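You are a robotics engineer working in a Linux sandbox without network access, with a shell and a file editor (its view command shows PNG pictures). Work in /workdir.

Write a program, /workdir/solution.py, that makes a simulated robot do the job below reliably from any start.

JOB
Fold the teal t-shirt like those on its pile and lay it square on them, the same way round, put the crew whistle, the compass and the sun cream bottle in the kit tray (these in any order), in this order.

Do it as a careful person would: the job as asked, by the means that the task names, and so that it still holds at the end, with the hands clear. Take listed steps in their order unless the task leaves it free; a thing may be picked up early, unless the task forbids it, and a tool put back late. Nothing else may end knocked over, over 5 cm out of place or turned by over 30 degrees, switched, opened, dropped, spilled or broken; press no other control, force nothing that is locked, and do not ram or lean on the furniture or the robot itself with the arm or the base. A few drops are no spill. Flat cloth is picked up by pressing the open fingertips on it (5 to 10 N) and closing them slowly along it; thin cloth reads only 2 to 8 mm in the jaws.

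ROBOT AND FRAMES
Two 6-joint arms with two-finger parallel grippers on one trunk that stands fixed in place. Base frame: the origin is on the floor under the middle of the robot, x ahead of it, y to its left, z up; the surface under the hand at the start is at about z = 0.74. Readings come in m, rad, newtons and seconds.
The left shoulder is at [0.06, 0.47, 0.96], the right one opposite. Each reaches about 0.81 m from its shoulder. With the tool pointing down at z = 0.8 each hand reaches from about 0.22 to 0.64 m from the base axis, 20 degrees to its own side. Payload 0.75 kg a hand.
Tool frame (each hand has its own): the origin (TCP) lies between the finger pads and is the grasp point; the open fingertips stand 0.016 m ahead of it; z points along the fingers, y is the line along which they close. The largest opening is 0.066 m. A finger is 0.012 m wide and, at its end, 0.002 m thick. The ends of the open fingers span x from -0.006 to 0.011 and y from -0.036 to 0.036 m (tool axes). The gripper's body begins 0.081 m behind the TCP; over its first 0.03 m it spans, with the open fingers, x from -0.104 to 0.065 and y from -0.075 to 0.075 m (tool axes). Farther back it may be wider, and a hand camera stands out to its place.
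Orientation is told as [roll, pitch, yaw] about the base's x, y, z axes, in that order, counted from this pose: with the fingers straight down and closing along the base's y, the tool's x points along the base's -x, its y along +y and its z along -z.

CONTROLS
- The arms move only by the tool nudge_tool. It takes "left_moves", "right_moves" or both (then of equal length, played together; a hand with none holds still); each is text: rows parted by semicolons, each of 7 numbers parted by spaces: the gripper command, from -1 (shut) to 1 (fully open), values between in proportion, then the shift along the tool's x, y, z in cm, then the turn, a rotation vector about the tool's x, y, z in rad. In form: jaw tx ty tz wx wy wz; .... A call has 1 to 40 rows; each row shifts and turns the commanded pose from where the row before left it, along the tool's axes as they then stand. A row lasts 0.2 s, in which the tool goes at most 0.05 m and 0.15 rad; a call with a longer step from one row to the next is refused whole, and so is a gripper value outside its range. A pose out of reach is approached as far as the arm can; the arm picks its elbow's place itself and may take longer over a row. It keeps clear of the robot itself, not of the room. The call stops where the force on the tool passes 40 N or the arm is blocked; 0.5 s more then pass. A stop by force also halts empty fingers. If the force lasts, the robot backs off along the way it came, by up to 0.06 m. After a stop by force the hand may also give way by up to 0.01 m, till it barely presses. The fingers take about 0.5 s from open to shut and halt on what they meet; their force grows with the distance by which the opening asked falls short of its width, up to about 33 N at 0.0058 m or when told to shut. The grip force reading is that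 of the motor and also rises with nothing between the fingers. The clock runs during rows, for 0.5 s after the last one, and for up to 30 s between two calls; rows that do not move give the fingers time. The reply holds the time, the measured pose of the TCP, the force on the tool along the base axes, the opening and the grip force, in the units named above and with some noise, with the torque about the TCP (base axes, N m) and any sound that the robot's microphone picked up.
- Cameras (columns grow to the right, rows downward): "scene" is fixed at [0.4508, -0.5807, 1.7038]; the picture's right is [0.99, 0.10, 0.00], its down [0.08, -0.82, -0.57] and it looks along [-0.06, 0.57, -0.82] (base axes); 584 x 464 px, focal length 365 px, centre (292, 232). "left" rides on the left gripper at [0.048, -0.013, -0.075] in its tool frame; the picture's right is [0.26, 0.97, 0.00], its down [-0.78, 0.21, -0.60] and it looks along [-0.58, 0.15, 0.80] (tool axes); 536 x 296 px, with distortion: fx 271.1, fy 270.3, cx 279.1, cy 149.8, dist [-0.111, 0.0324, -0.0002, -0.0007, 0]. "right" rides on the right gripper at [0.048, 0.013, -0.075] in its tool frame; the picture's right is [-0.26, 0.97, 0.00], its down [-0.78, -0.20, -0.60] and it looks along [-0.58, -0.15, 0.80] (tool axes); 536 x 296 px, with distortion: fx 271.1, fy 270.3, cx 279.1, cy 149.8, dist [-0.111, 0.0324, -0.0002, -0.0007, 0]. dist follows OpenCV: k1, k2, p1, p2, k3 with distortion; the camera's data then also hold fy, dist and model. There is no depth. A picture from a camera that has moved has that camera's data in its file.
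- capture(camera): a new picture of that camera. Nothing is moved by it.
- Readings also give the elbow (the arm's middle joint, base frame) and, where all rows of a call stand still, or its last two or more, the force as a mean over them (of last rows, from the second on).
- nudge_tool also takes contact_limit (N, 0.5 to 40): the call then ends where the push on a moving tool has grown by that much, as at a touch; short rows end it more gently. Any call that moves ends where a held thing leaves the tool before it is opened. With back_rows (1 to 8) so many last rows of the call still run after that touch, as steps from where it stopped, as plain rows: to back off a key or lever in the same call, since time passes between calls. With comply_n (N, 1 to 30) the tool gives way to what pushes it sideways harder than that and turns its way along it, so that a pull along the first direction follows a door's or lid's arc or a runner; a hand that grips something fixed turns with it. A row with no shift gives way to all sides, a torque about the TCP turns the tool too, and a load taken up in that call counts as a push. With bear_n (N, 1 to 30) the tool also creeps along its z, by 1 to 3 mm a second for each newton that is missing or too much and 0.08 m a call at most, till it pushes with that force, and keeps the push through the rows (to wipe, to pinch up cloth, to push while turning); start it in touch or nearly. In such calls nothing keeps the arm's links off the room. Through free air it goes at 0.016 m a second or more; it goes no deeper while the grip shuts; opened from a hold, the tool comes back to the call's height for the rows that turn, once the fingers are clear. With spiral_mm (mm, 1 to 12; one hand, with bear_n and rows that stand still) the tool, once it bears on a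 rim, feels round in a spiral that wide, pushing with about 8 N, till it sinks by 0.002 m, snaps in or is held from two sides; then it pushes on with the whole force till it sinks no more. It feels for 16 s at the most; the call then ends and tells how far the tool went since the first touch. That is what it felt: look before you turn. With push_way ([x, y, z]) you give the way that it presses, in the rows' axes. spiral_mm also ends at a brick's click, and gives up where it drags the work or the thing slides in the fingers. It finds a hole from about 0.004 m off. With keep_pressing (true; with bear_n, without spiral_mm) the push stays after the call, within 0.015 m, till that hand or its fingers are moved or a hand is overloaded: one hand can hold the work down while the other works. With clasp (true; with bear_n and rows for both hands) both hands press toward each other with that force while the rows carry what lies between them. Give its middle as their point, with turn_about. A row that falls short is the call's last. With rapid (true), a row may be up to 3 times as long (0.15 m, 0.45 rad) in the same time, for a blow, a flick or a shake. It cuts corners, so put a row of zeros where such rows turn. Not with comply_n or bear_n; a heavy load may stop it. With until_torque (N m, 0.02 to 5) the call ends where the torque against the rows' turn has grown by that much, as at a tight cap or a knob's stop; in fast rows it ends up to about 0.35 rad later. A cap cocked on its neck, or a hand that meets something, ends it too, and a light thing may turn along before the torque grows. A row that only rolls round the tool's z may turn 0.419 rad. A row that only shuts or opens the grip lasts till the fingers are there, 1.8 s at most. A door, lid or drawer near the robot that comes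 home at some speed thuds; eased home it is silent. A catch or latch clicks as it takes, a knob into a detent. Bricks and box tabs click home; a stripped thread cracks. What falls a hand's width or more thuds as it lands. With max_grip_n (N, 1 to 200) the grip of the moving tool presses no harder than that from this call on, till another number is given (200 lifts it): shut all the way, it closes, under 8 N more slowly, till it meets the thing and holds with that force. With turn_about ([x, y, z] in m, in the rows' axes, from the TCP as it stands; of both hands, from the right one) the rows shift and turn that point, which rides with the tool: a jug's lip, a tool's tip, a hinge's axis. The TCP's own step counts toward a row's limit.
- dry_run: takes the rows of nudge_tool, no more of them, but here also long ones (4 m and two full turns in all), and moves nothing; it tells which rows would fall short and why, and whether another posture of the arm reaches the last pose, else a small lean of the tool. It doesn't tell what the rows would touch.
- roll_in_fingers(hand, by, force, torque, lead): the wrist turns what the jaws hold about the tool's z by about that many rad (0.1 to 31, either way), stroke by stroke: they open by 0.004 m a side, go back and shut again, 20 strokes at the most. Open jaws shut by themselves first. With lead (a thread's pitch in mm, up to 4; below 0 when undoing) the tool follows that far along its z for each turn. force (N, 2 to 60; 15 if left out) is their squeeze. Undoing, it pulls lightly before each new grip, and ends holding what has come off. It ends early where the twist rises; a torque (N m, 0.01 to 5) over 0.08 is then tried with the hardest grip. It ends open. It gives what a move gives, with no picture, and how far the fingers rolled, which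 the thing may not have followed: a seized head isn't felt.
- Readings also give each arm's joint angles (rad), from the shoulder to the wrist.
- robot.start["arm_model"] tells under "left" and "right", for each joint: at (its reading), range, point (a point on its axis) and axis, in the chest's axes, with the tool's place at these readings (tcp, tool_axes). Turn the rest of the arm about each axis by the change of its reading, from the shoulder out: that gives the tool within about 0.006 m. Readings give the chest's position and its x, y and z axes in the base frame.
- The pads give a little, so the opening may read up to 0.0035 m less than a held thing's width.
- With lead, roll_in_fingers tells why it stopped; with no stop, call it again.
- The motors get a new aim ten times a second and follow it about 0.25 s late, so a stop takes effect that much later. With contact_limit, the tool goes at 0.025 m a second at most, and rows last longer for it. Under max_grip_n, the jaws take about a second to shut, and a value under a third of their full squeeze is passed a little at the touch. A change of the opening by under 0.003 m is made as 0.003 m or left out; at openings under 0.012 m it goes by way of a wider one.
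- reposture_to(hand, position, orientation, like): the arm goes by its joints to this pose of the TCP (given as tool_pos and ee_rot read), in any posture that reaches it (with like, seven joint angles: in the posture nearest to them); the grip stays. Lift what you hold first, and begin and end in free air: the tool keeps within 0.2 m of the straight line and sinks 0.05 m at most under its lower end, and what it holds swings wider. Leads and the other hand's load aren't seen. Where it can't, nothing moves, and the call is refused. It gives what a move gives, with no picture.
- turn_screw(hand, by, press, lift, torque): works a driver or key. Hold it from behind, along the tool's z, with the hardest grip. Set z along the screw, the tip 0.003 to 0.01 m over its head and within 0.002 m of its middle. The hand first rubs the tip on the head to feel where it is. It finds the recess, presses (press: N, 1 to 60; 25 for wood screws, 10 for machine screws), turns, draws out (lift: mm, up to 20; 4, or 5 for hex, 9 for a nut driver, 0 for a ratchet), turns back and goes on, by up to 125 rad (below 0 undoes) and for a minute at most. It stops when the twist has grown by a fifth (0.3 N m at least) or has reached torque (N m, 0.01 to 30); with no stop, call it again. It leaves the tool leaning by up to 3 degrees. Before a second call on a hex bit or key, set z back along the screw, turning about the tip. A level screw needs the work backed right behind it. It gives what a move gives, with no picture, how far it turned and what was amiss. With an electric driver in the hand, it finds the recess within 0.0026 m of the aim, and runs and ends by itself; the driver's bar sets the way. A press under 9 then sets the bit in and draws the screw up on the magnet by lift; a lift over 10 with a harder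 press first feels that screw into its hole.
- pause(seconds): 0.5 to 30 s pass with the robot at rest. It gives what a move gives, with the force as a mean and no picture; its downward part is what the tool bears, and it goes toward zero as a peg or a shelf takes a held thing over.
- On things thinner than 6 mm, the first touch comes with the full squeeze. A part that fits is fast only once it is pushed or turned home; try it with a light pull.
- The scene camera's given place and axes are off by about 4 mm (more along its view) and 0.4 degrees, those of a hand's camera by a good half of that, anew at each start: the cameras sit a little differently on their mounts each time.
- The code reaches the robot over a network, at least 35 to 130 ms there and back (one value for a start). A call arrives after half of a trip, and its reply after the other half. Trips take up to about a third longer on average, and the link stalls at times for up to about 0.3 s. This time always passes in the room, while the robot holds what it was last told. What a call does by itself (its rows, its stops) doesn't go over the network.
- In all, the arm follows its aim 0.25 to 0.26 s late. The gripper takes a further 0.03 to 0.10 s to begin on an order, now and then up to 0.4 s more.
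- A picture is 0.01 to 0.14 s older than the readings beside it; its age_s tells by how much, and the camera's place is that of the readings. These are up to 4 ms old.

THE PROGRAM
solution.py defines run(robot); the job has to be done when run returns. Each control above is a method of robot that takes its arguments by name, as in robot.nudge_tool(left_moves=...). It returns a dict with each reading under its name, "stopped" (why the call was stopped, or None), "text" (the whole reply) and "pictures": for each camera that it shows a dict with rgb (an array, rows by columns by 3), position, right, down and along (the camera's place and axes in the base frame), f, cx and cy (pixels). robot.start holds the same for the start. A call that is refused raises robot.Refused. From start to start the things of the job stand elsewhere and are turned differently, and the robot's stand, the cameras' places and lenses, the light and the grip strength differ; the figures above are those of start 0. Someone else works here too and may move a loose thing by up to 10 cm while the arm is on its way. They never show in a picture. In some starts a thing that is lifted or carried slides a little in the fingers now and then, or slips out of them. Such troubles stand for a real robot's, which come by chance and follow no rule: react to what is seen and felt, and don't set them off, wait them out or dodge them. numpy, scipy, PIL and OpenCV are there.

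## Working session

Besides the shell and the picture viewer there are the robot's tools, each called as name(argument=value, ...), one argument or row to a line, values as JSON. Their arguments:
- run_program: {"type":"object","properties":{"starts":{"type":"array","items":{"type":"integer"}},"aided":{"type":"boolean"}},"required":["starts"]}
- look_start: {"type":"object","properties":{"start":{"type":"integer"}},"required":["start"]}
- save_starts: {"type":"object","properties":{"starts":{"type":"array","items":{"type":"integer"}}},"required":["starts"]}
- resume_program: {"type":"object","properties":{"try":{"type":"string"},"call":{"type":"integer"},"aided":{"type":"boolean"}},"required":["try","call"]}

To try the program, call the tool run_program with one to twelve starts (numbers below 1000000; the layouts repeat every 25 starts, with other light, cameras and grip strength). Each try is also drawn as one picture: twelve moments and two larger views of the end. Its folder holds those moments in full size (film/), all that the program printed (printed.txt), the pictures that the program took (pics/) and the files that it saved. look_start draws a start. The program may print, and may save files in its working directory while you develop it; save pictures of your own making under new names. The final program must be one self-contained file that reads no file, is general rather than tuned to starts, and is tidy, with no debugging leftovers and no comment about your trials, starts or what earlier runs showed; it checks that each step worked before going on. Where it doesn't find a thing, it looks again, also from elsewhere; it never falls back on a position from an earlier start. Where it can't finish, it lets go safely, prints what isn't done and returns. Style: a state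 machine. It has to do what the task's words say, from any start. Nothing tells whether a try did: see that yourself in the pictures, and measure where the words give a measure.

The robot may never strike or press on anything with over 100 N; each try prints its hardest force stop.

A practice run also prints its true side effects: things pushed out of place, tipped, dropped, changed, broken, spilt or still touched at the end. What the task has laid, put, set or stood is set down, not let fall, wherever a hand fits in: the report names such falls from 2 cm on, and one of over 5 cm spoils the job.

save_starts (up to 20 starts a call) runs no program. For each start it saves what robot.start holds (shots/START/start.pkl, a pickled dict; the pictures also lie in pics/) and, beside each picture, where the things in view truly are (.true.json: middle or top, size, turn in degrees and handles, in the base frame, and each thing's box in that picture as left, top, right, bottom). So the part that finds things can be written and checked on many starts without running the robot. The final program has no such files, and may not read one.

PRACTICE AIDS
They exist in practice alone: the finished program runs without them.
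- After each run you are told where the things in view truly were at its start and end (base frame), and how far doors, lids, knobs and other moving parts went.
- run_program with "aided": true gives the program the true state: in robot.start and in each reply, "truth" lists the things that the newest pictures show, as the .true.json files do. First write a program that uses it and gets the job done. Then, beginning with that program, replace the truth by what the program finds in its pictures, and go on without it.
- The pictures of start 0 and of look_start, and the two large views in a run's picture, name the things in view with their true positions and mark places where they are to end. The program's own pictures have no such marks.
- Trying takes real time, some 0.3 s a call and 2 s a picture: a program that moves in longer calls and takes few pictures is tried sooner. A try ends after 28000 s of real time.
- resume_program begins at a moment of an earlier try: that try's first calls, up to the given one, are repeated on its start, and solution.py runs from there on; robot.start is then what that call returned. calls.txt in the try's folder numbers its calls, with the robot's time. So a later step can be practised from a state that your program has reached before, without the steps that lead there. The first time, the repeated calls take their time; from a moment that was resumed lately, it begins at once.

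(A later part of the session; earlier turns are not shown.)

```bash
cd /workdir && cat src/f_kit.py
```

```text
# ---------------------------------------------------------------- handling the kit

TRAY_FLOOR = 0.004
RELAYS = np.array([(0.40, 0.0), (0.47, -0.04), (0.34, 0.05)])      # where one hand sets a thing down for the other
SEARCH_SPOTS = [np.array(spot) for spot in ((0.36, 0.42), (0.54, 0.42), (0.32, 0.60), (0.52, 0.60), (0.58, -0.30), (0.58, -0.50),
                                            (0.45, 0.15), (0.45, -0.10), (0.36, -0.58), (0.28, 0.20), (0.28, -0.10))]
SLOTS = {COMPASS: (-0.02, -0.03, math.pi / 2), WHISTLE: (-0.022, 0.036, 0.0), BOTTLE: (0.04, 0.0, math.pi / 2)}    # u is toward the robot


class Survey:
    """Where the tray and the things of the kit were last seen."""

    def __init__(self, rig):
        self.rig, self.seen, self.latest = rig, {}, {}

    def note(self, view):
        self.latest = {thing: find_thing(view, thing) for thing in (TRAY,) + KIT}
        for thing, seen in self.latest.items():
            if seen and (thing not in self.seen or view.arm and seen.fit > 0.7 and seen.in_view > 0.9):
                self.seen[thing] = seen
        return self.latest

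    def locate(self, thing):
        """Looks at the thing from straight above: where it was last seen, and then all over the table."""
        if thing not in self.seen:
            self.note(self.rig.look('scene'))
        spots, second_looks = list(SEARCH_SPOTS), 4
        if thing in self.seen:
            last = self.seen[thing].frame.origin
            spots = [last] + sorted(spots, key=lambda spot: np.linalg.norm(spot - last))
        while spots:
            spot = spots.pop(0)
            hand = self.rig.nearer_hand(spot)
            self.rig.make_room(hand)
            yaw = SIDE[hand] * (1.57, 0.6)[second_looks % 2]
            seen = self.note(self.rig.look_down(hand, spot, 1.16 if thing is TRAY else 1.08, yaw))[thing]
            plain = seen and (seen.fit > 0.65 and seen.in_view > 0.9 or not second_looks)
            if plain and np.linalg.norm(seen.frame.origin - spot) < 0.07:
                self.seen[thing] = seen
                return seen
            if seen and second_looks:
                spots.insert(0, seen.frame.origin)
                second_looks -= 1
        self.seen.pop(thing, None)
        raise Failed('the %s is not to be seen' % thing.name)

    def others(self, thing):
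        return [seen for other, seen in self.seen.items() if other is not thing]


def inside_tray(seen, tray):
    return seen and (np.abs(tray.frame.local(seen.footprint[:, 0])) < (0.088, 0.078)).all()


def grip_on(shape, tilt):
    """A grip: how far beyond a thing's middle and how high on it the fingertips are, and their tilt in the pads' plane."""
    return np.array([tilt * min(FINGERTIP, (shape.height - shape.grip_height) / 2), shape.grip_height + 0.011 * abs(tilt), tilt])


def hand_pose(grip, place):
    """The pose of a hand with this grip on a thing. The place gives the middle of the thing's foot and the hand's yaw."""
    beyond, height, tilt = grip
    return place.but(by=beyond * heading(place.yaw), up=height, lean=tilt * heading(place.yaw))


def fit_grip(view, thing, body, cap, guess):
    """The grip that best explains a held thing's silhouette in its hand's picture, and how well it does."""
    hue, saturation, value = colours(view)
    arm, mask = view.arm, thing.has_colour(hue, saturation) & (value > 30)

    def drawn(grip):
        image, pose = np.zeros(mask.shape, np.uint8), hand_pose(grip, Pose((0.0, 0.0), 0.0))
        for points, shows in ((body, 1), (cap, 0)):
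            paint(image, view.project(arm.tip + (points - pose.point) @ pose.axes @ arm.axes.T), shows)
        return image

    def misfit(grip):
        return (0.5 - mask[drawn(grip) > 0]).sum()

    steps = np.vstack([np.zeros(3), np.diag([0.008, 0.015, 0.25])])
    best = min((minimize(misfit, begin, method='Nelder-Mead', options={'initial_simplex': begin + steps, 'maxfev': 200})
                for begin in guess + np.array([(0.0, 0.0, 0.0), (0.0, 0.02, 0.3), (0.0, 0.02, -0.3)])), key=lambda fit: fit.fun).x
    image = drawn(best)
    return best, (mask & (image > 0)).sum() / max(1, (image | mask & cv2.dilate(image, square(41))).sum())


class Load:
    """A thing that a hand has just gripped."""

    def __init__(self, rig, hand, thing, seen):
        self.rig, self.hand, self.arm, self.thing, self.shape = rig, hand, rig.arms[hand], thing, seen.shape
        self.angle, self.width = seen.frame.angle - self.arm.goal.yaw, self.arm.gap
        self.grip = grip_on(self.shape, math.atan2(-self.arm.axes[2, 0], -self.arm.axes[2, 2]))

    @property
    def place(self):
        (beyond, height, _), yaw = self.grip, self.arm.goal.yaw
        return Pose(self.arm.tip[:2] - beyond * heading(yaw), self.arm.tip[2] - height, yaw)

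    def easiest(self, places):
        by_pose = {hand_pose(self.grip, place): place for place in places}
        return by_pose[easiest(self.rig, self.hand, by_pose, lambda pose: 0.1 * abs(pose.yaw - self.arm.goal.yaw))]

    def check(self):
        if self.arm.gap < 0.6 * self.width:
            raise Failed('the %s slipped from the fingers' % self.thing.name)

    def has_slid(self):
        """Looks how a tall thing sits in the fingers, as it can slide far before it is lost, and notes a new grip."""
        shape = self.shape
        self.check()
        if shape.height < 0.05:
            return False
        angle = min((0.0, math.pi / 2), key=lambda angle: abs(shape.width(angle) - self.arm.gap))
        body = prism(Frame((0.0, 0.0), angle).world(shape.outlines[0]), 0.0, shape.height)
        grip, fit = fit_grip(self.rig.look(self.hand), self.thing, body, prism(CAP, shape.height, shape.top), self.grip)
        credible = fit > 0.7 and abs(grip[0]) < 0.035 and grip[1] < shape.top
        if not credible or (np.abs(grip - self.grip) < (0.015, 0.009, 0.2)).all():
            return False
        if abs(grip[2]) > 1.05:
            raise Failed('the %s has turned too far in the fingers to be stood up' % self.thing.name)
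        self.grip = grip
        return True


def turns_of(angle, period):
    """The yaws within the wrist's range that differ from this one by whole periods."""
    return [yaw for yaw in wrap(angle, period) + period * np.arange(-8, 9) if abs(yaw) < 1.9]


def easiest(rig, hand, poses, cost):
    """The cheapest of the poses that clears the robot; a lean that the arm has to add counts as a cost."""
    arm = rig.arms[hand]

    def whole_cost(pose):
        return cost(pose) + 3 * np.linalg.norm(arm.leaning(pose).lean - pose.lean) + 0.1 * abs(pose.yaw)

    def clear(pose):
        return pose.xy[0] > 0.33 or rig.clears_body(hand, pose.but(by=(-0.006, 0.0), up=-0.004))

    poses = sorted(poses, key=whole_cost)
    return next(filter(clear, poses[:30]), poses[0])


def plan_grip(rig, hand, seen, obstacles):
    """The pose in which to grip a thing: square to it, upright, and with room for the fingers, as far as can be."""
    shape, poses = seen.shape, []

    def askew(yaw):
        return abs(wrap(yaw - seen.frame.angle, math.pi))

    def cost(pose):
        fingers = [Frame(pose.xy, pose.yaw).at(0, side * (pose.gap / 2 + 0.006)) for side in (1, -1)]
        room = min([other.distance(finger) for other in obstacles for finger in fingers] + [0.02])
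        return np.linalg.norm(pose.lean) + 40 * (0.02 - room) + (0.8 * askew(pose.yaw) if shape.period else 0.0)

    for yaw in turns_of(seen.frame.angle, math.pi / 8):
        if askew(yaw) < shape.slack:
            gap = min(OPEN, shape.width(yaw - seen.frame.angle) + 0.024)
            place = Pose(seen.frame.origin, TABLE, yaw, gap=gap)
            poses += [hand_pose(grip_on(shape, tilt), place) for tilt in np.linspace(-0.9, 0.9, 13)]
    pose = rig.arms[hand].leaning(easiest(rig, hand, poses, cost))
    return pose.but(up=abs(pose.axes[2, 1]) * pose.gap / 2)


def pick_up(rig, hand, thing, seen, obstacles):
    """Grips the thing after a last look at it. Gives the load."""
    arm, shape = rig.arms[hand], seen.shape
    rig.make_room(hand)
    pose = plan_grip(rig, hand, seen, obstacles)
    clear = shape.height + 0.01 - shape.grip_height
    over = pose.shifted((0.012, 0.0, -clear - 0.04)).but(gap=OPEN)
    rig.move({hand: [over.but(z=max(0.9, over.z)), over]})
    again = find_thing(rig.look(hand), thing, [other for other in thing.shapes if other.height == shape.height])
    if not again or np.linalg.norm(again.frame.origin - seen.frame.origin) > 0.025:
        raise Failed('the %s is no longer where it was' % thing.name)
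    twist = wrap(again.frame.angle - seen.frame.angle, math.pi) if shape.period else 0.0
    pose = pose.but(by=again.frame.origin - seen.frame.origin, yaw=pose.yaw + np.clip(twist / 2, -0.15, 0.15))
    rig.move({hand: [pose.shifted((0.0, 0.0, -clear))]})
    rig.move({hand: [pose]}, step=0.015)
    if arm.force[2] > 8:
        rig.move({hand: [pose.but(z=arm.tip[2] + 0.004)]})
    rig.grip([hand], 0.0)
    if not 0.6 * shape.width() < arm.gap < pose.gap - 0.008:
        raise Failed('the fingers missed the %s' % thing.name)
    return Load(rig, hand, thing, seen)


def carry(load, via, end, obstacles):
    """Carries a thing to just above a place: low over the table and over what is in the way, with room to slide down.

    The hold is checked before each climb and at the end. Gives False, from there, if the thing has slid.
    """
    begin, height = load.place, load.shape.height
    route = [begin.xy]
    for corner in via + [end.xy]:
        route += list(np.linspace(route[-1], corner, 2 + int(np.linalg.norm(corner - route[-1]) / 0.02))[1:])
    legs, z = {}, max(begin.z, end.z + max(0.02, 0.35 * height))
    for i, xy in enumerate(route):
        z = max([z] + [end.z + top + 0.5 * height for distance, top in obstacles if min(map(distance, route[i:i + 2])) < 0.045])
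        legs.setdefault(z, []).append(hand_pose(load.grip, begin.toward(end, i / (len(route) - 1)).but(xy=xy, z=z)))
    for leg in legs.values():
        load.rig.move({load.hand: leg}, step=0.025)
        if load.has_slid():
            return False
    return True


def set_down(load, place):
    """Lowers a thing to the place below it and lets go. If it meets something on the way, lifts it again and gives False."""
    rig, hand, arm = load.rig, load.hand, load.arm
    over, end = arm.goal, hand_pose(load.grip, place)
    rig.lower(hand, end.z)
    load.check()
    if arm.tip[2] > end.z + 0.016:
        rig.move({hand: [over]}, step=0.015)
        return False
    rig.grip([hand], min(OPEN, arm.gap + 0.014))
    clear = arm.goal.shifted((0.0, 0.0, -0.06))
    rig.move({hand: [clear, clear.but(z=0.92)]}, step=0.02)
    return True


def places_in_tray(load, tray):
    """The ways in which the held thing can take its place in the tray."""
    frame = min((tray.frame.moved(angle=quarter * math.pi / 2) for quarter in range(4)), key=lambda frame: frame.u[0])
    u, v, angle = SLOTS[load.thing]
    outline = np.vstack(load.shape.outlines)
    middle, period = (outline.min(0) + outline.max(0)) / 2, math.pi / 2 if load.shape is BOTTLE.shapes[0] else math.pi
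    return [Pose(Frame(frame.at(u, v), load.angle + yaw).at(*-middle), TABLE + TRAY_FLOOR, yaw)
            for yaw in turns_of(frame.angle + angle, period)]
```

```bash
cd /workdir && cat src/g_job.py && sed -n 120,160p runs/055_start819/log.txt | cut -c1-260
```

```text
# ---------------------------------------------------------------- the job

MOST_VISITS = 8                        # to one state, for one thing


class Job:
    """The state machine. Each state does one step, checks it and gives the next state."""

    def __init__(self, robot):
        self.rig = Rig(robot)
        self.survey = Survey(self.rig)
        self.shirt = self.shoulder_views = self.guess = self.packet = self.pile = None
        self.sleeves_out, self.brushed = HANDS, 0
        self.tray = self.thing = self.seen = self.load = None
        self.stacked, self.packed, self.to_pack = False, set(), list(KIT)

    def run(self):
        retry_from = {self.find_shirt: self.find_shirt, self.fold_sleeves: self.check_sleeves, self.pick_up: self.find_thing,
                      **dict.fromkeys((self.swing, self.brush_collar, self.stack), self.check_packet),
                      **dict.fromkeys((self.check_tray, self.find_thing, self.pass_on, self.put_in_tray), self.check_tray)}
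        state, visits = self.find_shirt, Counter()
        while state:
            visits[state, self.thing] += 1
            if visits[state, self.thing] > MOST_VISITS:
                print('%s: tried too often' % state.__name__)
                state = self.give_up
            try:
                state = state()
            except Exception as reason:
                print('%s: %s' % (state.__name__, reason))
                self.rig.let_go_safely()
                state = retry_from.get(state)
        self.finish()

    def give_up(self):
        """Leaves a thing of the kit that cannot be packed and goes on with the next. Anything else ends the job."""
        if not self.thing:
            return None
        self.to_pack.remove(self.thing)
        self.thing = None
        return self.check_tray

    def finish(self):
        self.rig.let_go_safely()
        try:
            self.rig.park()
        except Failed as reason:
            print('park: %s' % reason)
        undone = [] if self.stacked else ['the t-shirt is not folded square onto its pile']
        undone += ['the %s is not in the kit tray' % thing.name for thing in KIT if thing not in self.packed]
        print('Not done: ' + '; '.join(undone) if undone else 'The job is done.')

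    def find_shirt(self):
        rig, sought = self.rig, (OUTLINE, CLOTH, 0.42, (0.1, -0.7), (0.95, 0.7))
        rig.park()
        scene = rig.look('scene')
        shirt = find_shape(scene, *sought)
        if shirt:
            shirt = calibrate([scene], shirt)[0]
        else:
            shirt = find_shape(rig.look_down('right', np.array([0.42, 0.0]), 1.22), *sought)
        if not shirt:
            raise Failed('the flat shirt is not to be seen')
        shirt, errors, fits = calibrate([scene] + calibration_views(rig, shirt), shirt)
        if min(fits['left'], fits['right']) < 0.6:
            raise Failed("the hands' pictures do not fit the shirt's outline")
        rig.correct(errors)
        self.survey.note(scene)
        self.shirt = shirt
        return self.fold_hem

    def fold_hem(self):
        self.shirt = fold_hem_corners(self.rig, self.shirt)
        return self.fold_sleeves

    def fold_sleeves(self):
        fold_sleeves(self.rig, self.shirt, self.sleeves_out)
        return self.check_sleeves

    def check_sleeves(self):
        shirt = self.shirt
        self.shoulder_views = {hand: self.rig.look_down(hand, shirt.at(0.36, SIDE[hand] * 0.09), 1.05, -SIDE[hand] * 0.6)
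                               for hand in HANDS}
        self.sleeves_out = [hand for hand, view in self.shoulder_views.items()
                            if cloth_area(view, shirt, (0.2, 0.42), sorted((SIDE[hand] * 0.14, SIDE[hand] * 0.22))) > 0.003]
        return self.fold_sleeves if self.sleeves_out else self.fold_in_half

    def fold_in_half(self):
        self.guess = fold_in_half(self.rig, self.shirt, self.shoulder_views)
        return self.check_packet

    def check_packet(self):
        self.packet = find_packet(self.rig, self.guess)
        self.guess = self.packet.frame
        self.pile = find_pile(self.rig, self.pile, self.packet.middle.origin[1] - 0.12)
        if abs(wrap(self.packet.frame.angle - self.pile.frame.angle)) > 0.45:
            return self.swing
        return self.brush_collar if self.packet.length < 0.214 and self.brushed < 2 else self.stack

    def swing(self):
        self.guess = swing_round(self.rig, self.packet, self.pile.frame.angle)
        return self.check_packet

    def brush_collar(self):
        self.brushed += 1
        brush_collar(self.rig, self.packet)
        return self.check_packet

    def stack(self):
        draw_onto(self.rig, self.packet, self.pile)
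        return self.check_stack

    def check_stack(self):
        for yaw in (-1.57, -0.7):
            overhang, aligned = lie_on_pile(self.rig.look_down('right', self.pile.middle.at(0, 0.04), 1.2, yaw), self.pile)
            self.stacked = overhang < 0.03 and aligned
            if self.stacked:
                break
        if overhang > 0.06:
            raise Failed('the shirt has not come onto the pile')
        return self.check_tray

    def check_tray(self):
        self.tray = self.survey.locate(TRAY)
        self.packed = {thing for thing in KIT if inside_tray(self.survey.latest[thing], self.tray)}
        return self.find_thing

    def find_thing(self):
        for self.thing in self.to_pack:
            if self.thing not in self.packed:
                self.seen = self.survey.locate(self.thing)
                if not inside_tray(self.seen, self.tray):
                    return self.pick_up
                self.packed.add(self.thing)
        return None

    def pick_up(self):
        rig, place = self.rig, self.seen.frame.origin
        packer = rig.nearer_hand(self.tray.frame.origin)
        hand = packer if rig.arms[packer].radius(place) < 0.64 else rig.nearer_hand(place)
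        self.load = pick_up(rig, hand, self.thing, self.seen, self.survey.others(self.thing))
        return self.put_in_tray if hand == packer else self.pass_on

    def pass_on(self):
        arm = self.load.arm
        via = np.array([np.clip(arm.goal.xy[0], 0.45, 0.58), arm.side * 0.1])
        relay = max(RELAYS, key=lambda spot: min([0.06] + [other.distance(spot) for other in self.survey.others(self.thing)]))
        if not self.deliver([via], [Pose(relay, TABLE, yaw) for yaw in turns_of(0.0, math.pi / 8)]):
            raise Failed('the %s met something on its way down' % self.thing.name)
        return self.check_tray

    def put_in_tray(self):
        if self.deliver([], places_in_tray(self.load, self.tray)):
            return self.check_tray
        print('put_in_tray: the %s met something on its way down' % self.thing.name)
        return self.pass_on

    def deliver(self, via, places):
        """Sets the load down at the easiest of these places, planning anew when it slides. False if the place is blocked."""
        load = self.load
        obstacles = [(other.distance, other.shape.top) for other in self.survey.others(self.thing)]
        obstacles.append((self.pile.distance, PILE_TOP + 0.035 - TABLE))
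        for corners in (via, [], [], []):
            place = load.easiest(places)
            try:
                arrived = carry(load, corners, place, obstacles)
            finally:
                self.survey.seen[self.thing] = self.seen.at(load.place.xy)
            if arrived and set_down(load, place):
                return True
            if arrived and not load.has_slid():
                return False
            print('the %s slid in the fingers' % self.thing.name)
        raise Failed('the %s keeps sliding' % self.thing.name)


def run(robot):
    Job(robot).run()
   lie_on_pile STACK (np.float64(0.004817141927970281), True)
STATE check_tray c83
look_down  c84 t=160/1698 l [0.337 0.375 1.058] e=[ 0.  1. -2.] yaw=1.6 tilt=25 F=[-3.  1. -1.] gap=0.0658
   pic check_tray_l0 c85
   find_thing check_tray_l0 kit tra (0.340,0.379,2.79) shape0 fit=0.99 view=1.00
   find_thing check_tray_l0 compass (0.303,0.585,0.00) shape0 fit=0.87 view=1.00
   find_thing check_tray_l0 whistle (0.396,0.521,3.23) shape0 fit=0.82 view=1.00
STATE find_thing c85
look_down  c86 t=162/1703 l [0.303 0.591 0.98 ] e=[-1. -0. -0.] yaw=1.6 tilt=24 F=[-3. -2. -1.] gap=0.0658
   pic find_thing_l0 c87
   find_thing find_thing_l0 compass (0.303,0.587,0.00) shape0 fit=0.98 view=1.00
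   find_thing find_thing_l0 whistle (0.394,0.522,3.23) shape0 fit=0.86 view=1.00
STATE pick_up c87
pick_up    c89 t=166/1710 l [0.288 0.583 0.809] e=[-2. -3.  1.] yaw=0.0 tilt=0 F=[1. 2. 3.] gap=0.0658
   pic pick_up_l0 c90
   find_thing pick_up_l0 compass (0.307,0.591,0.00) shape0 fit=0.96 view=0.98
pick_up    c91 t=167/1713 l [0.309 0.593 0.769] e=[2. 2. 1.] yaw=0.0 tilt=0 F=[-4. -2.  3.] gap=0.0658
pick_up    c92 t=168/1714 l [0.305 0.589 0.741] e=[-2. -2. -2.] yaw=0.0 tilt=0 F=[1. 1. 4.] gap=0.0658
      ! STOP stopped in row 1 (left hand): the force on the tool passed its limit at 40 N (the readings are from after the stop); the commanded pose is now the mea
SAID pick_up: the fingers missed the compass
let_go_saf c94 t=170/1717 l [0.302 0.589 0.748] e=[-2.  1. -0.] yaw=-0.0 tilt=1 F=[ 2.  1. -4.] gap=0.0
let_go_saf c96 t=173/1721 l [0.304 0.588 0.921] e=[ 0. -0.  1.] yaw=-0.0 tilt=0 F=[ 1. -0. -4.] gap=0.036
let_go_saf c98 t=175/1723 r [ 0.415 -0.308  1.1  ] e=[0. 0. 0.] yaw=-1.6 tilt=24 F=[0. 0. 0.] gap=0.0659
STATE find_thing c98
look_down  c99 t=178/1728 l [0.303 0.594 0.978] e=[-1.  1. -2.] yaw=1.6 tilt=25 F=[-3. -4. -3.] gap=0.064
   pic find_thing_l1 c100
   find_thing find_thing_l1 compass (0.346,0.653,0.00) shape0 fit=0.96 view=1.00
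   find_thing find_thing_l1 whistle (0.395,0.520,3.32) shape0 fit=0.86 view=1.00
look_down  c101 t=181/1733 l [0.353 0.655 0.979] e=[-0. -1. -1.] yaw=0.6 tilt=25 F=[-6. -3. -2.] gap=0.064
   pic find_thing_l2 c102
   find_thing find_thing_l2 compass (0.347,0.654,0.00) shape0 fit=0.98 view=1.00
   find_thing find_thing_l2 whistle (0.396,0.520,3.23) shape0 fit=0.86 view=1.00
STATE pick_up c102
pick_up    c103 t=184/1738 l [0.333 0.653 0.809] e=[-1. -1.  1.] yaw=0.0 tilt=0 F=[2. 1. 2.] gap=0.064
   pic pick_up_l1 c104
   find_thing pick_up_l1 compass (0.347,0.653,0.00) shape0 fit=0.96 view=0.98
pick_up    c105 t=185/1740 l [0.35  0.655 0.768] e=[2. 2. 0.] yaw=0.0 tilt=0 F=[-4. -1.  1.] gap=0.064
pick_up    c106 t=186/1742 l [0.346 0.651 0.742] e=[-2. -2. -1.] yaw=0.0 tilt=1 F=[1. 2. 2.] gap=0.064
   pick_up PICK compass tilt -0.00 gap 0.0462
STATE put_in_tray c107
carry      c108 t=189/1746 l [0.352 0.594 0.768] e=[0. 1. 1.] yaw=0.3 tilt=0 F=[ 4.  2. -3.] gap=0.0462
```

```bash
cd /workdir && cat src/a_core.py
```

```text
"""Folds the teal t-shirt onto its pile, then packs the compass, the whistle and the sun cream in the kit tray.

The shirt lies face down with its collar away from the robot. Its outline first serves to calibrate the cameras and
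the arms. Its sides are then folded in and its shoulders brought over to the hem, and the packet is swung round on
the table and drawn onto the pile. The small things are found by colour and silhouette; one that the tray's hand
cannot reach is passed on by way of the middle of the table.
"""
import math
from collections import Counter

import cv2
import numpy as np
from scipy.optimize import minimize
from scipy.spatial.transform import Rotation

TABLE = 0.74
FINGERTIP = 0.016                      # fingertips ahead of the TCP
OPEN = 0.066
HANDS = ('left', 'right')
SIDE = {'left': 1, 'right': -1}
DOWN = np.diag([-1.0, 1.0, -1.0])      # the tool's axes with the fingers straight down


class Failed(Exception):
    """A step cannot be done."""


# ---------------------------------------------------------------- geometry

def turn(vector):
    return cv2.Rodrigues(np.asarray(vector, float))[0]


def turn_of(matrix):
    return Rotation.from_matrix(matrix).as_rotvec()


def heading(angle):
    return np.array([math.cos(angle), math.sin(angle)])


def wrap(angle, period=2 * math.pi):
    return (angle + period / 2) % period - period / 2


def unit(vectors):
    return vectors / (np.linalg.norm(vectors, axis=-1, keepdims=True) + 1e-12)


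def tool_axes(yaw, lean):
    return turn([lean[1], -lean[0], 0.0]) @ turn([0.0, 0.0, yaw]) @ DOWN


class Frame:
    """A frame on the table: u runs along its heading, v to the left of that."""

    def __init__(self, origin, angle):
        self.origin, self.angle = np.array(origin, float), float(angle)
        self.u, self.v = heading(angle), heading(angle + math.pi / 2)

    def at(self, u, v):
        return self.origin + u * self.u + v * self.v

    def world(self, points):
        return self.origin + np.asarray(points) @ np.array([self.u, self.v])

    def local(self, points):
        return (np.asarray(points)[..., :2] - self.origin) @ np.array([self.u, self.v]).T

    def moved(self, u=0.0, v=0.0, angle=0.0):
        return Frame(self.at(u, v), self.angle + angle)


class Pose:
    """A hand's aim: the point between its fingertips, its yaw, where its fingers lean to (rad) and its gap."""

    def __init__(self, xy, z, yaw=0.0, lean=(0.0, 0.0), gap=0.0):
        self.xy, self.z, self.yaw, self.lean, self.gap = np.array(xy, float), z, yaw, np.array(lean, float), gap

    @property
    def point(self):
        return np.r_[self.xy, self.z]

    @property
    def axes(self):
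        return tool_axes(self.yaw, self.lean)

    def but(self, by=(0.0, 0.0), up=0.0, **changes):
        pose = Pose(**{**vars(self), **changes})
        pose.xy += by
        pose.z += up
        return pose

    def shifted(self, vector):
        """The pose shifted along the tool's own axes."""
        x, y, z = self.axes @ vector
        return self.but(by=(x, y), up=z)

    def toward(self, other, part):
        return Pose(**{name: mine + (vars(other)[name] - mine) * part for name, mine in vars(self).items()})


# ---------------------------------------------------------------- arms

class Arm:
    """One arm's kinematics. It turns poses into rows, allowing for the joints' offsets, friction and sag."""

    JOINTS = [0, 1, 3, 4, 5, 6]

    def __init__(self, name, start):
        model, chest = start['arm_model'][name], np.array(start['chest position'])
        self.name, self.side = name, SIDE[name]
        self.home_angles = np.array(model['at'])[self.JOINTS]
        self.pivots = np.array(model['point'])[self.JOINTS] + chest
        self.joint_axes = unit(np.array(model['axis'])[self.JOINTS])
        self.home_tcp = np.array(model['tcp']) + chest
        self.home_axes = Rotation.from_matrix(np.array(model['tool_axes']).T).as_matrix()
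        self.shoulder = self.pivots[1]
        self.offsets = np.zeros(6)     # true joint angles less their readings
        self.play = np.zeros(6)        # which way each joint last moved, -1 to 1
        self.read(start)
        self.goal = Pose(self.tip[:2], self.tip[2], gap=self.gap if self.gap > 0.012 else 0.0)
        self.stand()

    def read(self, reply):
        self.readings = np.array(reply[self.name + '_joint angles'])[self.JOINTS]
        self.force = np.array(reply.get(self.name + '_mean force', reply[self.name + '_force']))
        self.gap = reply[self.name + '_finger_gap']
        self.told_tcp = np.array(reply[self.name + '_tool_pos'])
        self.told_axes = Rotation.from_euler('xyz', reply[self.name + '_ee_rot']).as_matrix() @ DOWN
        tcp, self.axes, _ = self.forward(self.readings + self.offsets)
        self.tip = tcp + FINGERTIP * self.axes[:, 2]

    def forward(self, angles):
        """The TCP, the tool's axes and the Jacobian."""
        rotation, shift, axes, pivots = np.eye(3), np.zeros(3), [], []
        for axis, pivot, angle in zip(self.joint_axes, self.pivots, angles - self.home_angles):
            axes.append(rotation @ axis)
            pivots.append(rotation @ pivot + shift)
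            step = turn(axis * angle)
            shift, rotation = shift + rotation @ (pivot - step @ pivot), rotation @ step
        tcp, axes = rotation @ self.home_tcp + shift, np.array(axes)
        return tcp, rotation @ self.home_axes, np.vstack([np.cross(axes, tcp - np.array(pivots)).T, axes.T])

    def inverse(self, pose, begin):
        """The joint angles near these that give a pose; the same ones if it is out of reach."""
        (tcp, axes), angles = self.place(pose), begin
        for _ in range(20):
            at, now, jacobian = self.forward(angles)
            error = np.r_[tcp - at, turn_of(axes @ now.T)]
            if np.abs(error).max() < 2e-5:
                return angles
            angles = angles + np.linalg.solve(jacobian.T @ jacobian + 1e-5 * np.eye(6), jacobian.T @ error)
        return begin

    def radius(self, xy):
        return float(np.linalg.norm(xy[:2] - self.shoulder[:2]))

    def give(self, xy):
        """How far the hand yields for each newton that it presses down with."""
        return self.radius(xy) ** 2 / 360

    def margins(self, tip, axes):
        """The reach that the arm has to spare, and how far its wrist is from the straight posture where it would flip."""
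        upper, fore, hand = 0.3059, 0.3, 0.2 + FINGERTIP
        wrist = tip - hand * axes[:, 2] - self.shoulder
        span = np.linalg.norm(wrist)
        rise = math.asin(wrist[2] / span)
        raised = math.acos(np.clip((upper ** 2 + span ** 2 - fore ** 2) / (2 * upper * span), -1, 1))
        fore_dip = math.asin(upper / fore * min(0.98, math.sin(raised))) - rise
        bend = math.atan2(-axes[2, 2], axes[:2, 2] @ unit(wrist[:2])) - fore_dip
        return min(0.592 - span, 0.1 * (rise + raised - 0.21)), bend - 0.22

    def leaning(self, pose):
        """The pose with the fingers leant outward as far as the reach needs, but never so far that the wrist is straight."""
        outward = unit(pose.xy - self.shoulder[:2])

        def way_to_lean(tilt):
            reach, bend = self.margins(pose.point, tool_axes(pose.yaw, pose.lean + outward * tilt))
            return -1 if bend < 0 else int(reach < 0)

        way, bad, good = way_to_lean(0.0), 0.0, 0.0
        while way and way_to_lean(good) == way and abs(good) < 0.9:
            bad, good = good, good + 0.1 * way
        while abs(good - bad) > 1e-3:
            middle = (bad + good) / 2
            bad, good = (middle, good) if way_to_lean(middle) == way else (bad, middle)
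        return pose.but(lean=pose.lean + outward * good)

    def place(self, pose):
        """The TCP and the tool's axes for a pose."""
        axes = self.leaning(pose).axes
        return pose.point - FINGERTIP * axes[:, 2], axes

    def friction(self, xy):
        return np.array([0.0032, 0.011 + 0.018 * self.radius(xy), 0.0105, 0.0025, 0.0045, 0.004])

    def command_for(self, xy):
        sag = np.array([0.0, 0.048 * self.radius(xy), 0.008, 0.0, 0.0, 0.0])
        return self.forward(self.angles - self.offsets + self.friction(xy) * self.play - sag)[:2]

    def settle(self):
        """Takes the command to be the one under which the arm would rest where it is."""
        self.angles = self.readings + self.offsets
        self.command = self.command_for(self.tip)

    def stand(self):
        """Makes the present pose the goal, as after a stop."""
        self.play[:] = 0
        self.settle()
        lean = unit(self.axes[:2, 2]) * math.acos(min(1.0, -self.axes[2, 2]))
        level = tool_axes(0.0, lean).T @ self.axes
        yaw = self.goal.yaw + wrap(-math.atan2(level[1, 0], level[0, 0]) - self.goal.yaw)
        self.goal = Pose(self.tip[:2], self.tip[2], yaw, lean, self.goal.gap)

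    def steps_to(self, pose, step):
        places = [self.place(self.goal.toward(pose, part)) for part in np.linspace(0, 1, 7)]
        longest = max(max(np.linalg.norm(b[0] - a[0]) / step, np.linalg.norm(turn_of(a[1].T @ b[1])) / 0.13)
                      for a, b in zip(places, places[1:]))
        return max(1, math.ceil(6 * longest))

    def aim(self, pose):
        angles = self.inverse(pose, self.angles)
        self.play = np.clip(self.play + (angles - self.angles) / (0.3 * self.friction(pose.xy)), -1, 1)
        self.angles, self.goal = angles, pose
        return self.command_for(pose.xy)

    def rows_needed(self, command):
        return max(1, math.ceil(max(np.linalg.norm(command[0] - self.command[0]) / 0.0495,
                                    np.linalg.norm(turn_of(self.command[1].T @ command[1])) / 0.149)))

    def rows(self, command, count):
        tcp, axes = self.command
        shift, spin = (command[0] - tcp) / count, turn_of(axes.T @ command[1]) / count
        self.command = command
        jaw = np.clip(2 * self.goal.gap / OPEN - 1, -1, 1)
        return ['%.3f %.4f %.4f %.4f %.5f %.5f %.5f' % (jaw, *(100 * shift @ axes @ turn(spin * i)), *spin)
                for i in range(count)]


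# ---------------------------------------------------------------- pictures

class View:
    """A picture and the place of its camera. A hand's camera is placed through the joint readings."""

    def __init__(self, camera, picture, arm, errors):
        self.camera, self.rgb, self.arm = camera, np.asarray(picture['rgb']), arm
        self.lens = np.array([[picture['f'], 0, picture['cx']],
                              [0, picture.get('fy', picture['f']), picture['cy']], [0, 0, 1.0]])
        self.distortion = np.array(picture.get('dist', np.zeros(5)), float)
        self.mount = np.array(picture['position'])
        self.mount_axes = np.array([picture['right'], picture['down'], picture['along']]).T
        if arm:
            self.readings = arm.readings
            self.mount = arm.told_axes.T @ (self.mount - arm.told_tcp)
            self.mount_axes = arm.told_axes.T @ self.mount_axes
        self.position, self.axes = self.placed(errors)

    def placed(self, errors):
        """The camera's place and axes, given its mount's turn and shift and, on a hand, the joints' offsets."""
        position, axes = self.mount + errors[3:6], turn(errors[:3]) @ self.mount_axes
        if not self.arm:
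            return position, axes
        tcp, tool, _ = self.arm.forward(self.readings + errors[6:])
        return tcp + tool @ position, tool @ axes

    def rays(self, pixels):
        """Directions in the camera's own axes."""
        pixels = np.asarray(pixels, float).reshape(-1, 1, 2) + 0.5
        flat = cv2.undistortPoints(pixels, self.lens, self.distortion).reshape(-1, 2)
        return np.c_[flat, np.ones(len(flat))]

    def on_level(self, pixels, z):
        return meet_level(self.position, self.rays(pixels) @ self.axes.T, z)

    def project(self, points):
        """Pixels; those of points far outside the field of view are put off the picture."""
        seen = (np.asarray(points, float) - self.position) @ self.axes
        depth = np.maximum(seen[..., 2], 1e-4)
        x, y = np.clip(seen[..., 0] / depth, -2, 2), np.clip(seen[..., 1] / depth, -2, 2)
        k1, k2, p1, p2, k3 = self.distortion
        r2 = x * x + y * y
        gain = np.where(r2 < 2.5, 1 + r2 * (k1 + r2 * (k2 + r2 * k3)), 1.0)
        x, y = x * gain + 2 * p1 * x * y + p2 * (r2 + 2 * x * x), y * gain + p1 * (r2 + 2 * y * y) + 2 * p2 * x * y
        return np.stack([x, y], -1) * self.lens.diagonal()[:2] + self.lens[:2, 2] - 0.5

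    def sample(self, image, xy, z):
        """The image's values at a grid of places on a level; 0 where they are out of view."""
        pixels = self.project(np.dstack([xy, np.full(xy.shape[:2], z)])).astype(np.float32)
        return cv2.remap(image, pixels[..., 0], pixels[..., 1], cv2.INTER_LINEAR)


def meet_level(position, rays, z):
    return position[:2] + rays[:, :2] * ((z - position[2]) / np.minimum(rays[:, 2], -1e-3))[:, None]


def grid(frame, u_range, v_range, cell):
    u, v = np.meshgrid(np.arange(*u_range, cell), np.arange(*v_range, cell), indexing='ij')
    return frame.world(np.dstack([u, v]))


def square(size):
    return np.ones((size, size), np.uint8)


# ---------------------------------------------------------------- the robot

class Rig:
    """Moves the hands through poses and takes pictures."""

    def __init__(self, robot):
        self.robot = robot
        self.arms = {hand: Arm(hand, robot.start) for hand in HANDS}
        self.errors = {'scene': np.zeros(6), 'left': np.zeros(12), 'right': np.zeros(12)}
        self.reply = robot.start

    def take(self, reply):
        for arm in self.arms.values():
            arm.read(reply)
        self.reply = reply
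        return reply

    def correct(self, errors):
        self.errors = errors
        for hand, arm in self.arms.items():
            arm.offsets = errors[hand][6:]
            arm.read(self.reply)
            arm.settle()
            arm.goal = arm.goal.but(xy=arm.tip[:2], z=arm.tip[2])

    def look(self, camera):
        picture = self.robot.capture(camera=camera)['pictures'][camera]
        return View(camera, picture, self.arms.get(camera), self.errors[camera])

    def move(self, paths, step=0.04, loaded=False, may_stop=False, **options):
        """Takes each hand through its list of poses, in time with the other. False if it stopped and may."""
        arms = [self.arms[hand] for hand in paths]
        rows = {hand: [] for hand in paths}
        for i in range(max(map(len, paths.values()))):
            legs = [(arm, arm.goal, path[min(i, len(path) - 1)]) for arm, path in zip(arms, paths.values())]
            steps = max(arm.steps_to(end, step) for arm, _, end in legs)
            for j in range(1, steps + 1):
                commands = [arm.aim(begin.toward(end, j / steps)) for arm, begin, end in legs]
                count = max(arm.rows_needed(command) for arm, command in zip(arms, commands))
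                for arm, command in zip(arms, commands):
                    rows[arm.name] += arm.rows(command, count)
        stopped = short = None
        for i in range(0, len(rows[arms[0].name]), 40):
            moves = {hand + '_moves': '; '.join(rows[hand][i:i + 40]) for hand in paths}
            try:
                reply = self.take(self.robot.nudge_tool(**moves, **options))
                stopped, short = reply['stopped'], 'out of reach' in reply['text']
            except self.robot.Refused as refusal:
                stopped = str(refusal)
            if stopped or short:
                break
        for arm in arms:
            if stopped or short and not loaded:
                arm.stand()
            elif not loaded:
                arm.settle()
        if stopped and not may_stop:
            raise Failed('a move was stopped: ' + stopped)
        return not (stopped or short)

    def lower(self, hand, z):
        """Lowers a hand to a height, or till it touches. Short plain steps tell the joints' friction from a touch."""
        arm = self.arms[hand]
        for _ in range(3):
            self.move({hand: [arm.goal.but(z=max(z, arm.tip[2] - 0.003))]}, may_stop=True)
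            if arm.force[2] > 12:
                break
            below = arm.goal.but(xy=arm.tip[:2], z=z)
            if self.move({hand: [below]}, step=0.005, may_stop=True, contact_limit=11) or arm.tip[2] < z + 0.006:
                break

    def grip(self, hands, gap):
        """Opens or shuts the fingers, and waits till they are there."""
        for hand in hands:
            self.arms[hand].goal = self.arms[hand].goal.but(gap=gap)
        self.take(self.robot.nudge_tool(**{hand + '_moves': '%.3f 0 0 0 0 0 0' % min(1, 2 * gap / OPEN - 1) for hand in hands}))

    def clears_body(self, hand, pose):
        """Whether the controller would take the hand straight to the pose."""
        arm = self.arms[hand]
        halfway = arm.inverse(arm.goal.toward(pose, 0.5), arm.angles)
        tcp, axes = arm.forward(arm.inverse(pose, halfway) - arm.offsets)[:2]
        row = '%.3f %.3f %.3f %.3f %.4f %.4f %.4f' % (2 * pose.gap / OPEN - 1, *(100 * (tcp - arm.told_tcp) @ arm.told_axes),
                                                      *turn_of(arm.told_axes.T @ axes))
        return 'body' not in self.robot.dry_run(**{hand + '_moves': row})['text']

    def nearer_hand(self, xy):
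        return min(HANDS, key=lambda hand: self.arms[hand].radius(xy))

    def look_down(self, hand, xy, z, yaw=None):
        """A picture of a place on the table from a hand's camera at about this height, between the open fingers."""
        arm = self.arms[hand]
        yaw = arm.side * math.pi / 2 if yaw is None else yaw
        camera, sight = np.array([0.048, -0.013 * arm.side, -0.075 - FINGERTIP]), (-0.44, 0.143 * arm.side, 1.0)
        pose = Pose(xy, z - 0.1, yaw, -0.41 * heading(yaw) - 0.13 * arm.side * heading(yaw + math.pi / 2), OPEN)
        for _ in range(8):
            axes = arm.place(pose)[1]
            pose = pose.but(by=0.4 * (xy - meet_level(pose.point + axes @ camera, (axes @ sight)[None], TABLE)[0]))
        self.move({hand: [arm.goal.but(z=max(0.92, arm.goal.z)), pose]})
        return self.look(hand)

    def park(self, hands=HANDS):
        """Lifts the hands and takes them to their own sides."""
        paths = {}
        for hand in hands:
            goal, parked = self.arms[hand].goal, Pose((0.30, 0.5 * SIDE[hand]), 0.98, gap=0.036)
            if np.linalg.norm(goal.point - parked.point) > 0.01:
                paths[hand] = [goal.but(z=max(0.92, goal.z)), parked]
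        if paths:
            self.move(paths)

    def make_room(self, hand):
        """Parks the other hand if it is near the middle of the table."""
        self.park([other for other in HANDS if other != hand and self.arms[other].goal.xy[1] * SIDE[other] < 0.3])

    def let_go_safely(self):
        """Lowers whatever a hand holds till it touches, opens the hand with its fingertips off the table and lifts it."""
        for hand, arm in self.arms.items():
            arm.stand()
            if arm.tip[2] < TABLE + 0.004:
                self.move({hand: [arm.goal.but(z=TABLE + 0.008)]}, may_stop=True)
            elif arm.goal.gap == 0 and arm.gap > 0.001 and arm.tip[2] > TABLE + 0.025:
                self.lower(hand, TABLE + 0.008)
            self.grip([hand], min(OPEN, max(0.036, arm.gap + 0.012)))
            self.move({hand: [arm.goal.but(z=max(0.92, arm.goal.z))]}, may_stop=True)
```

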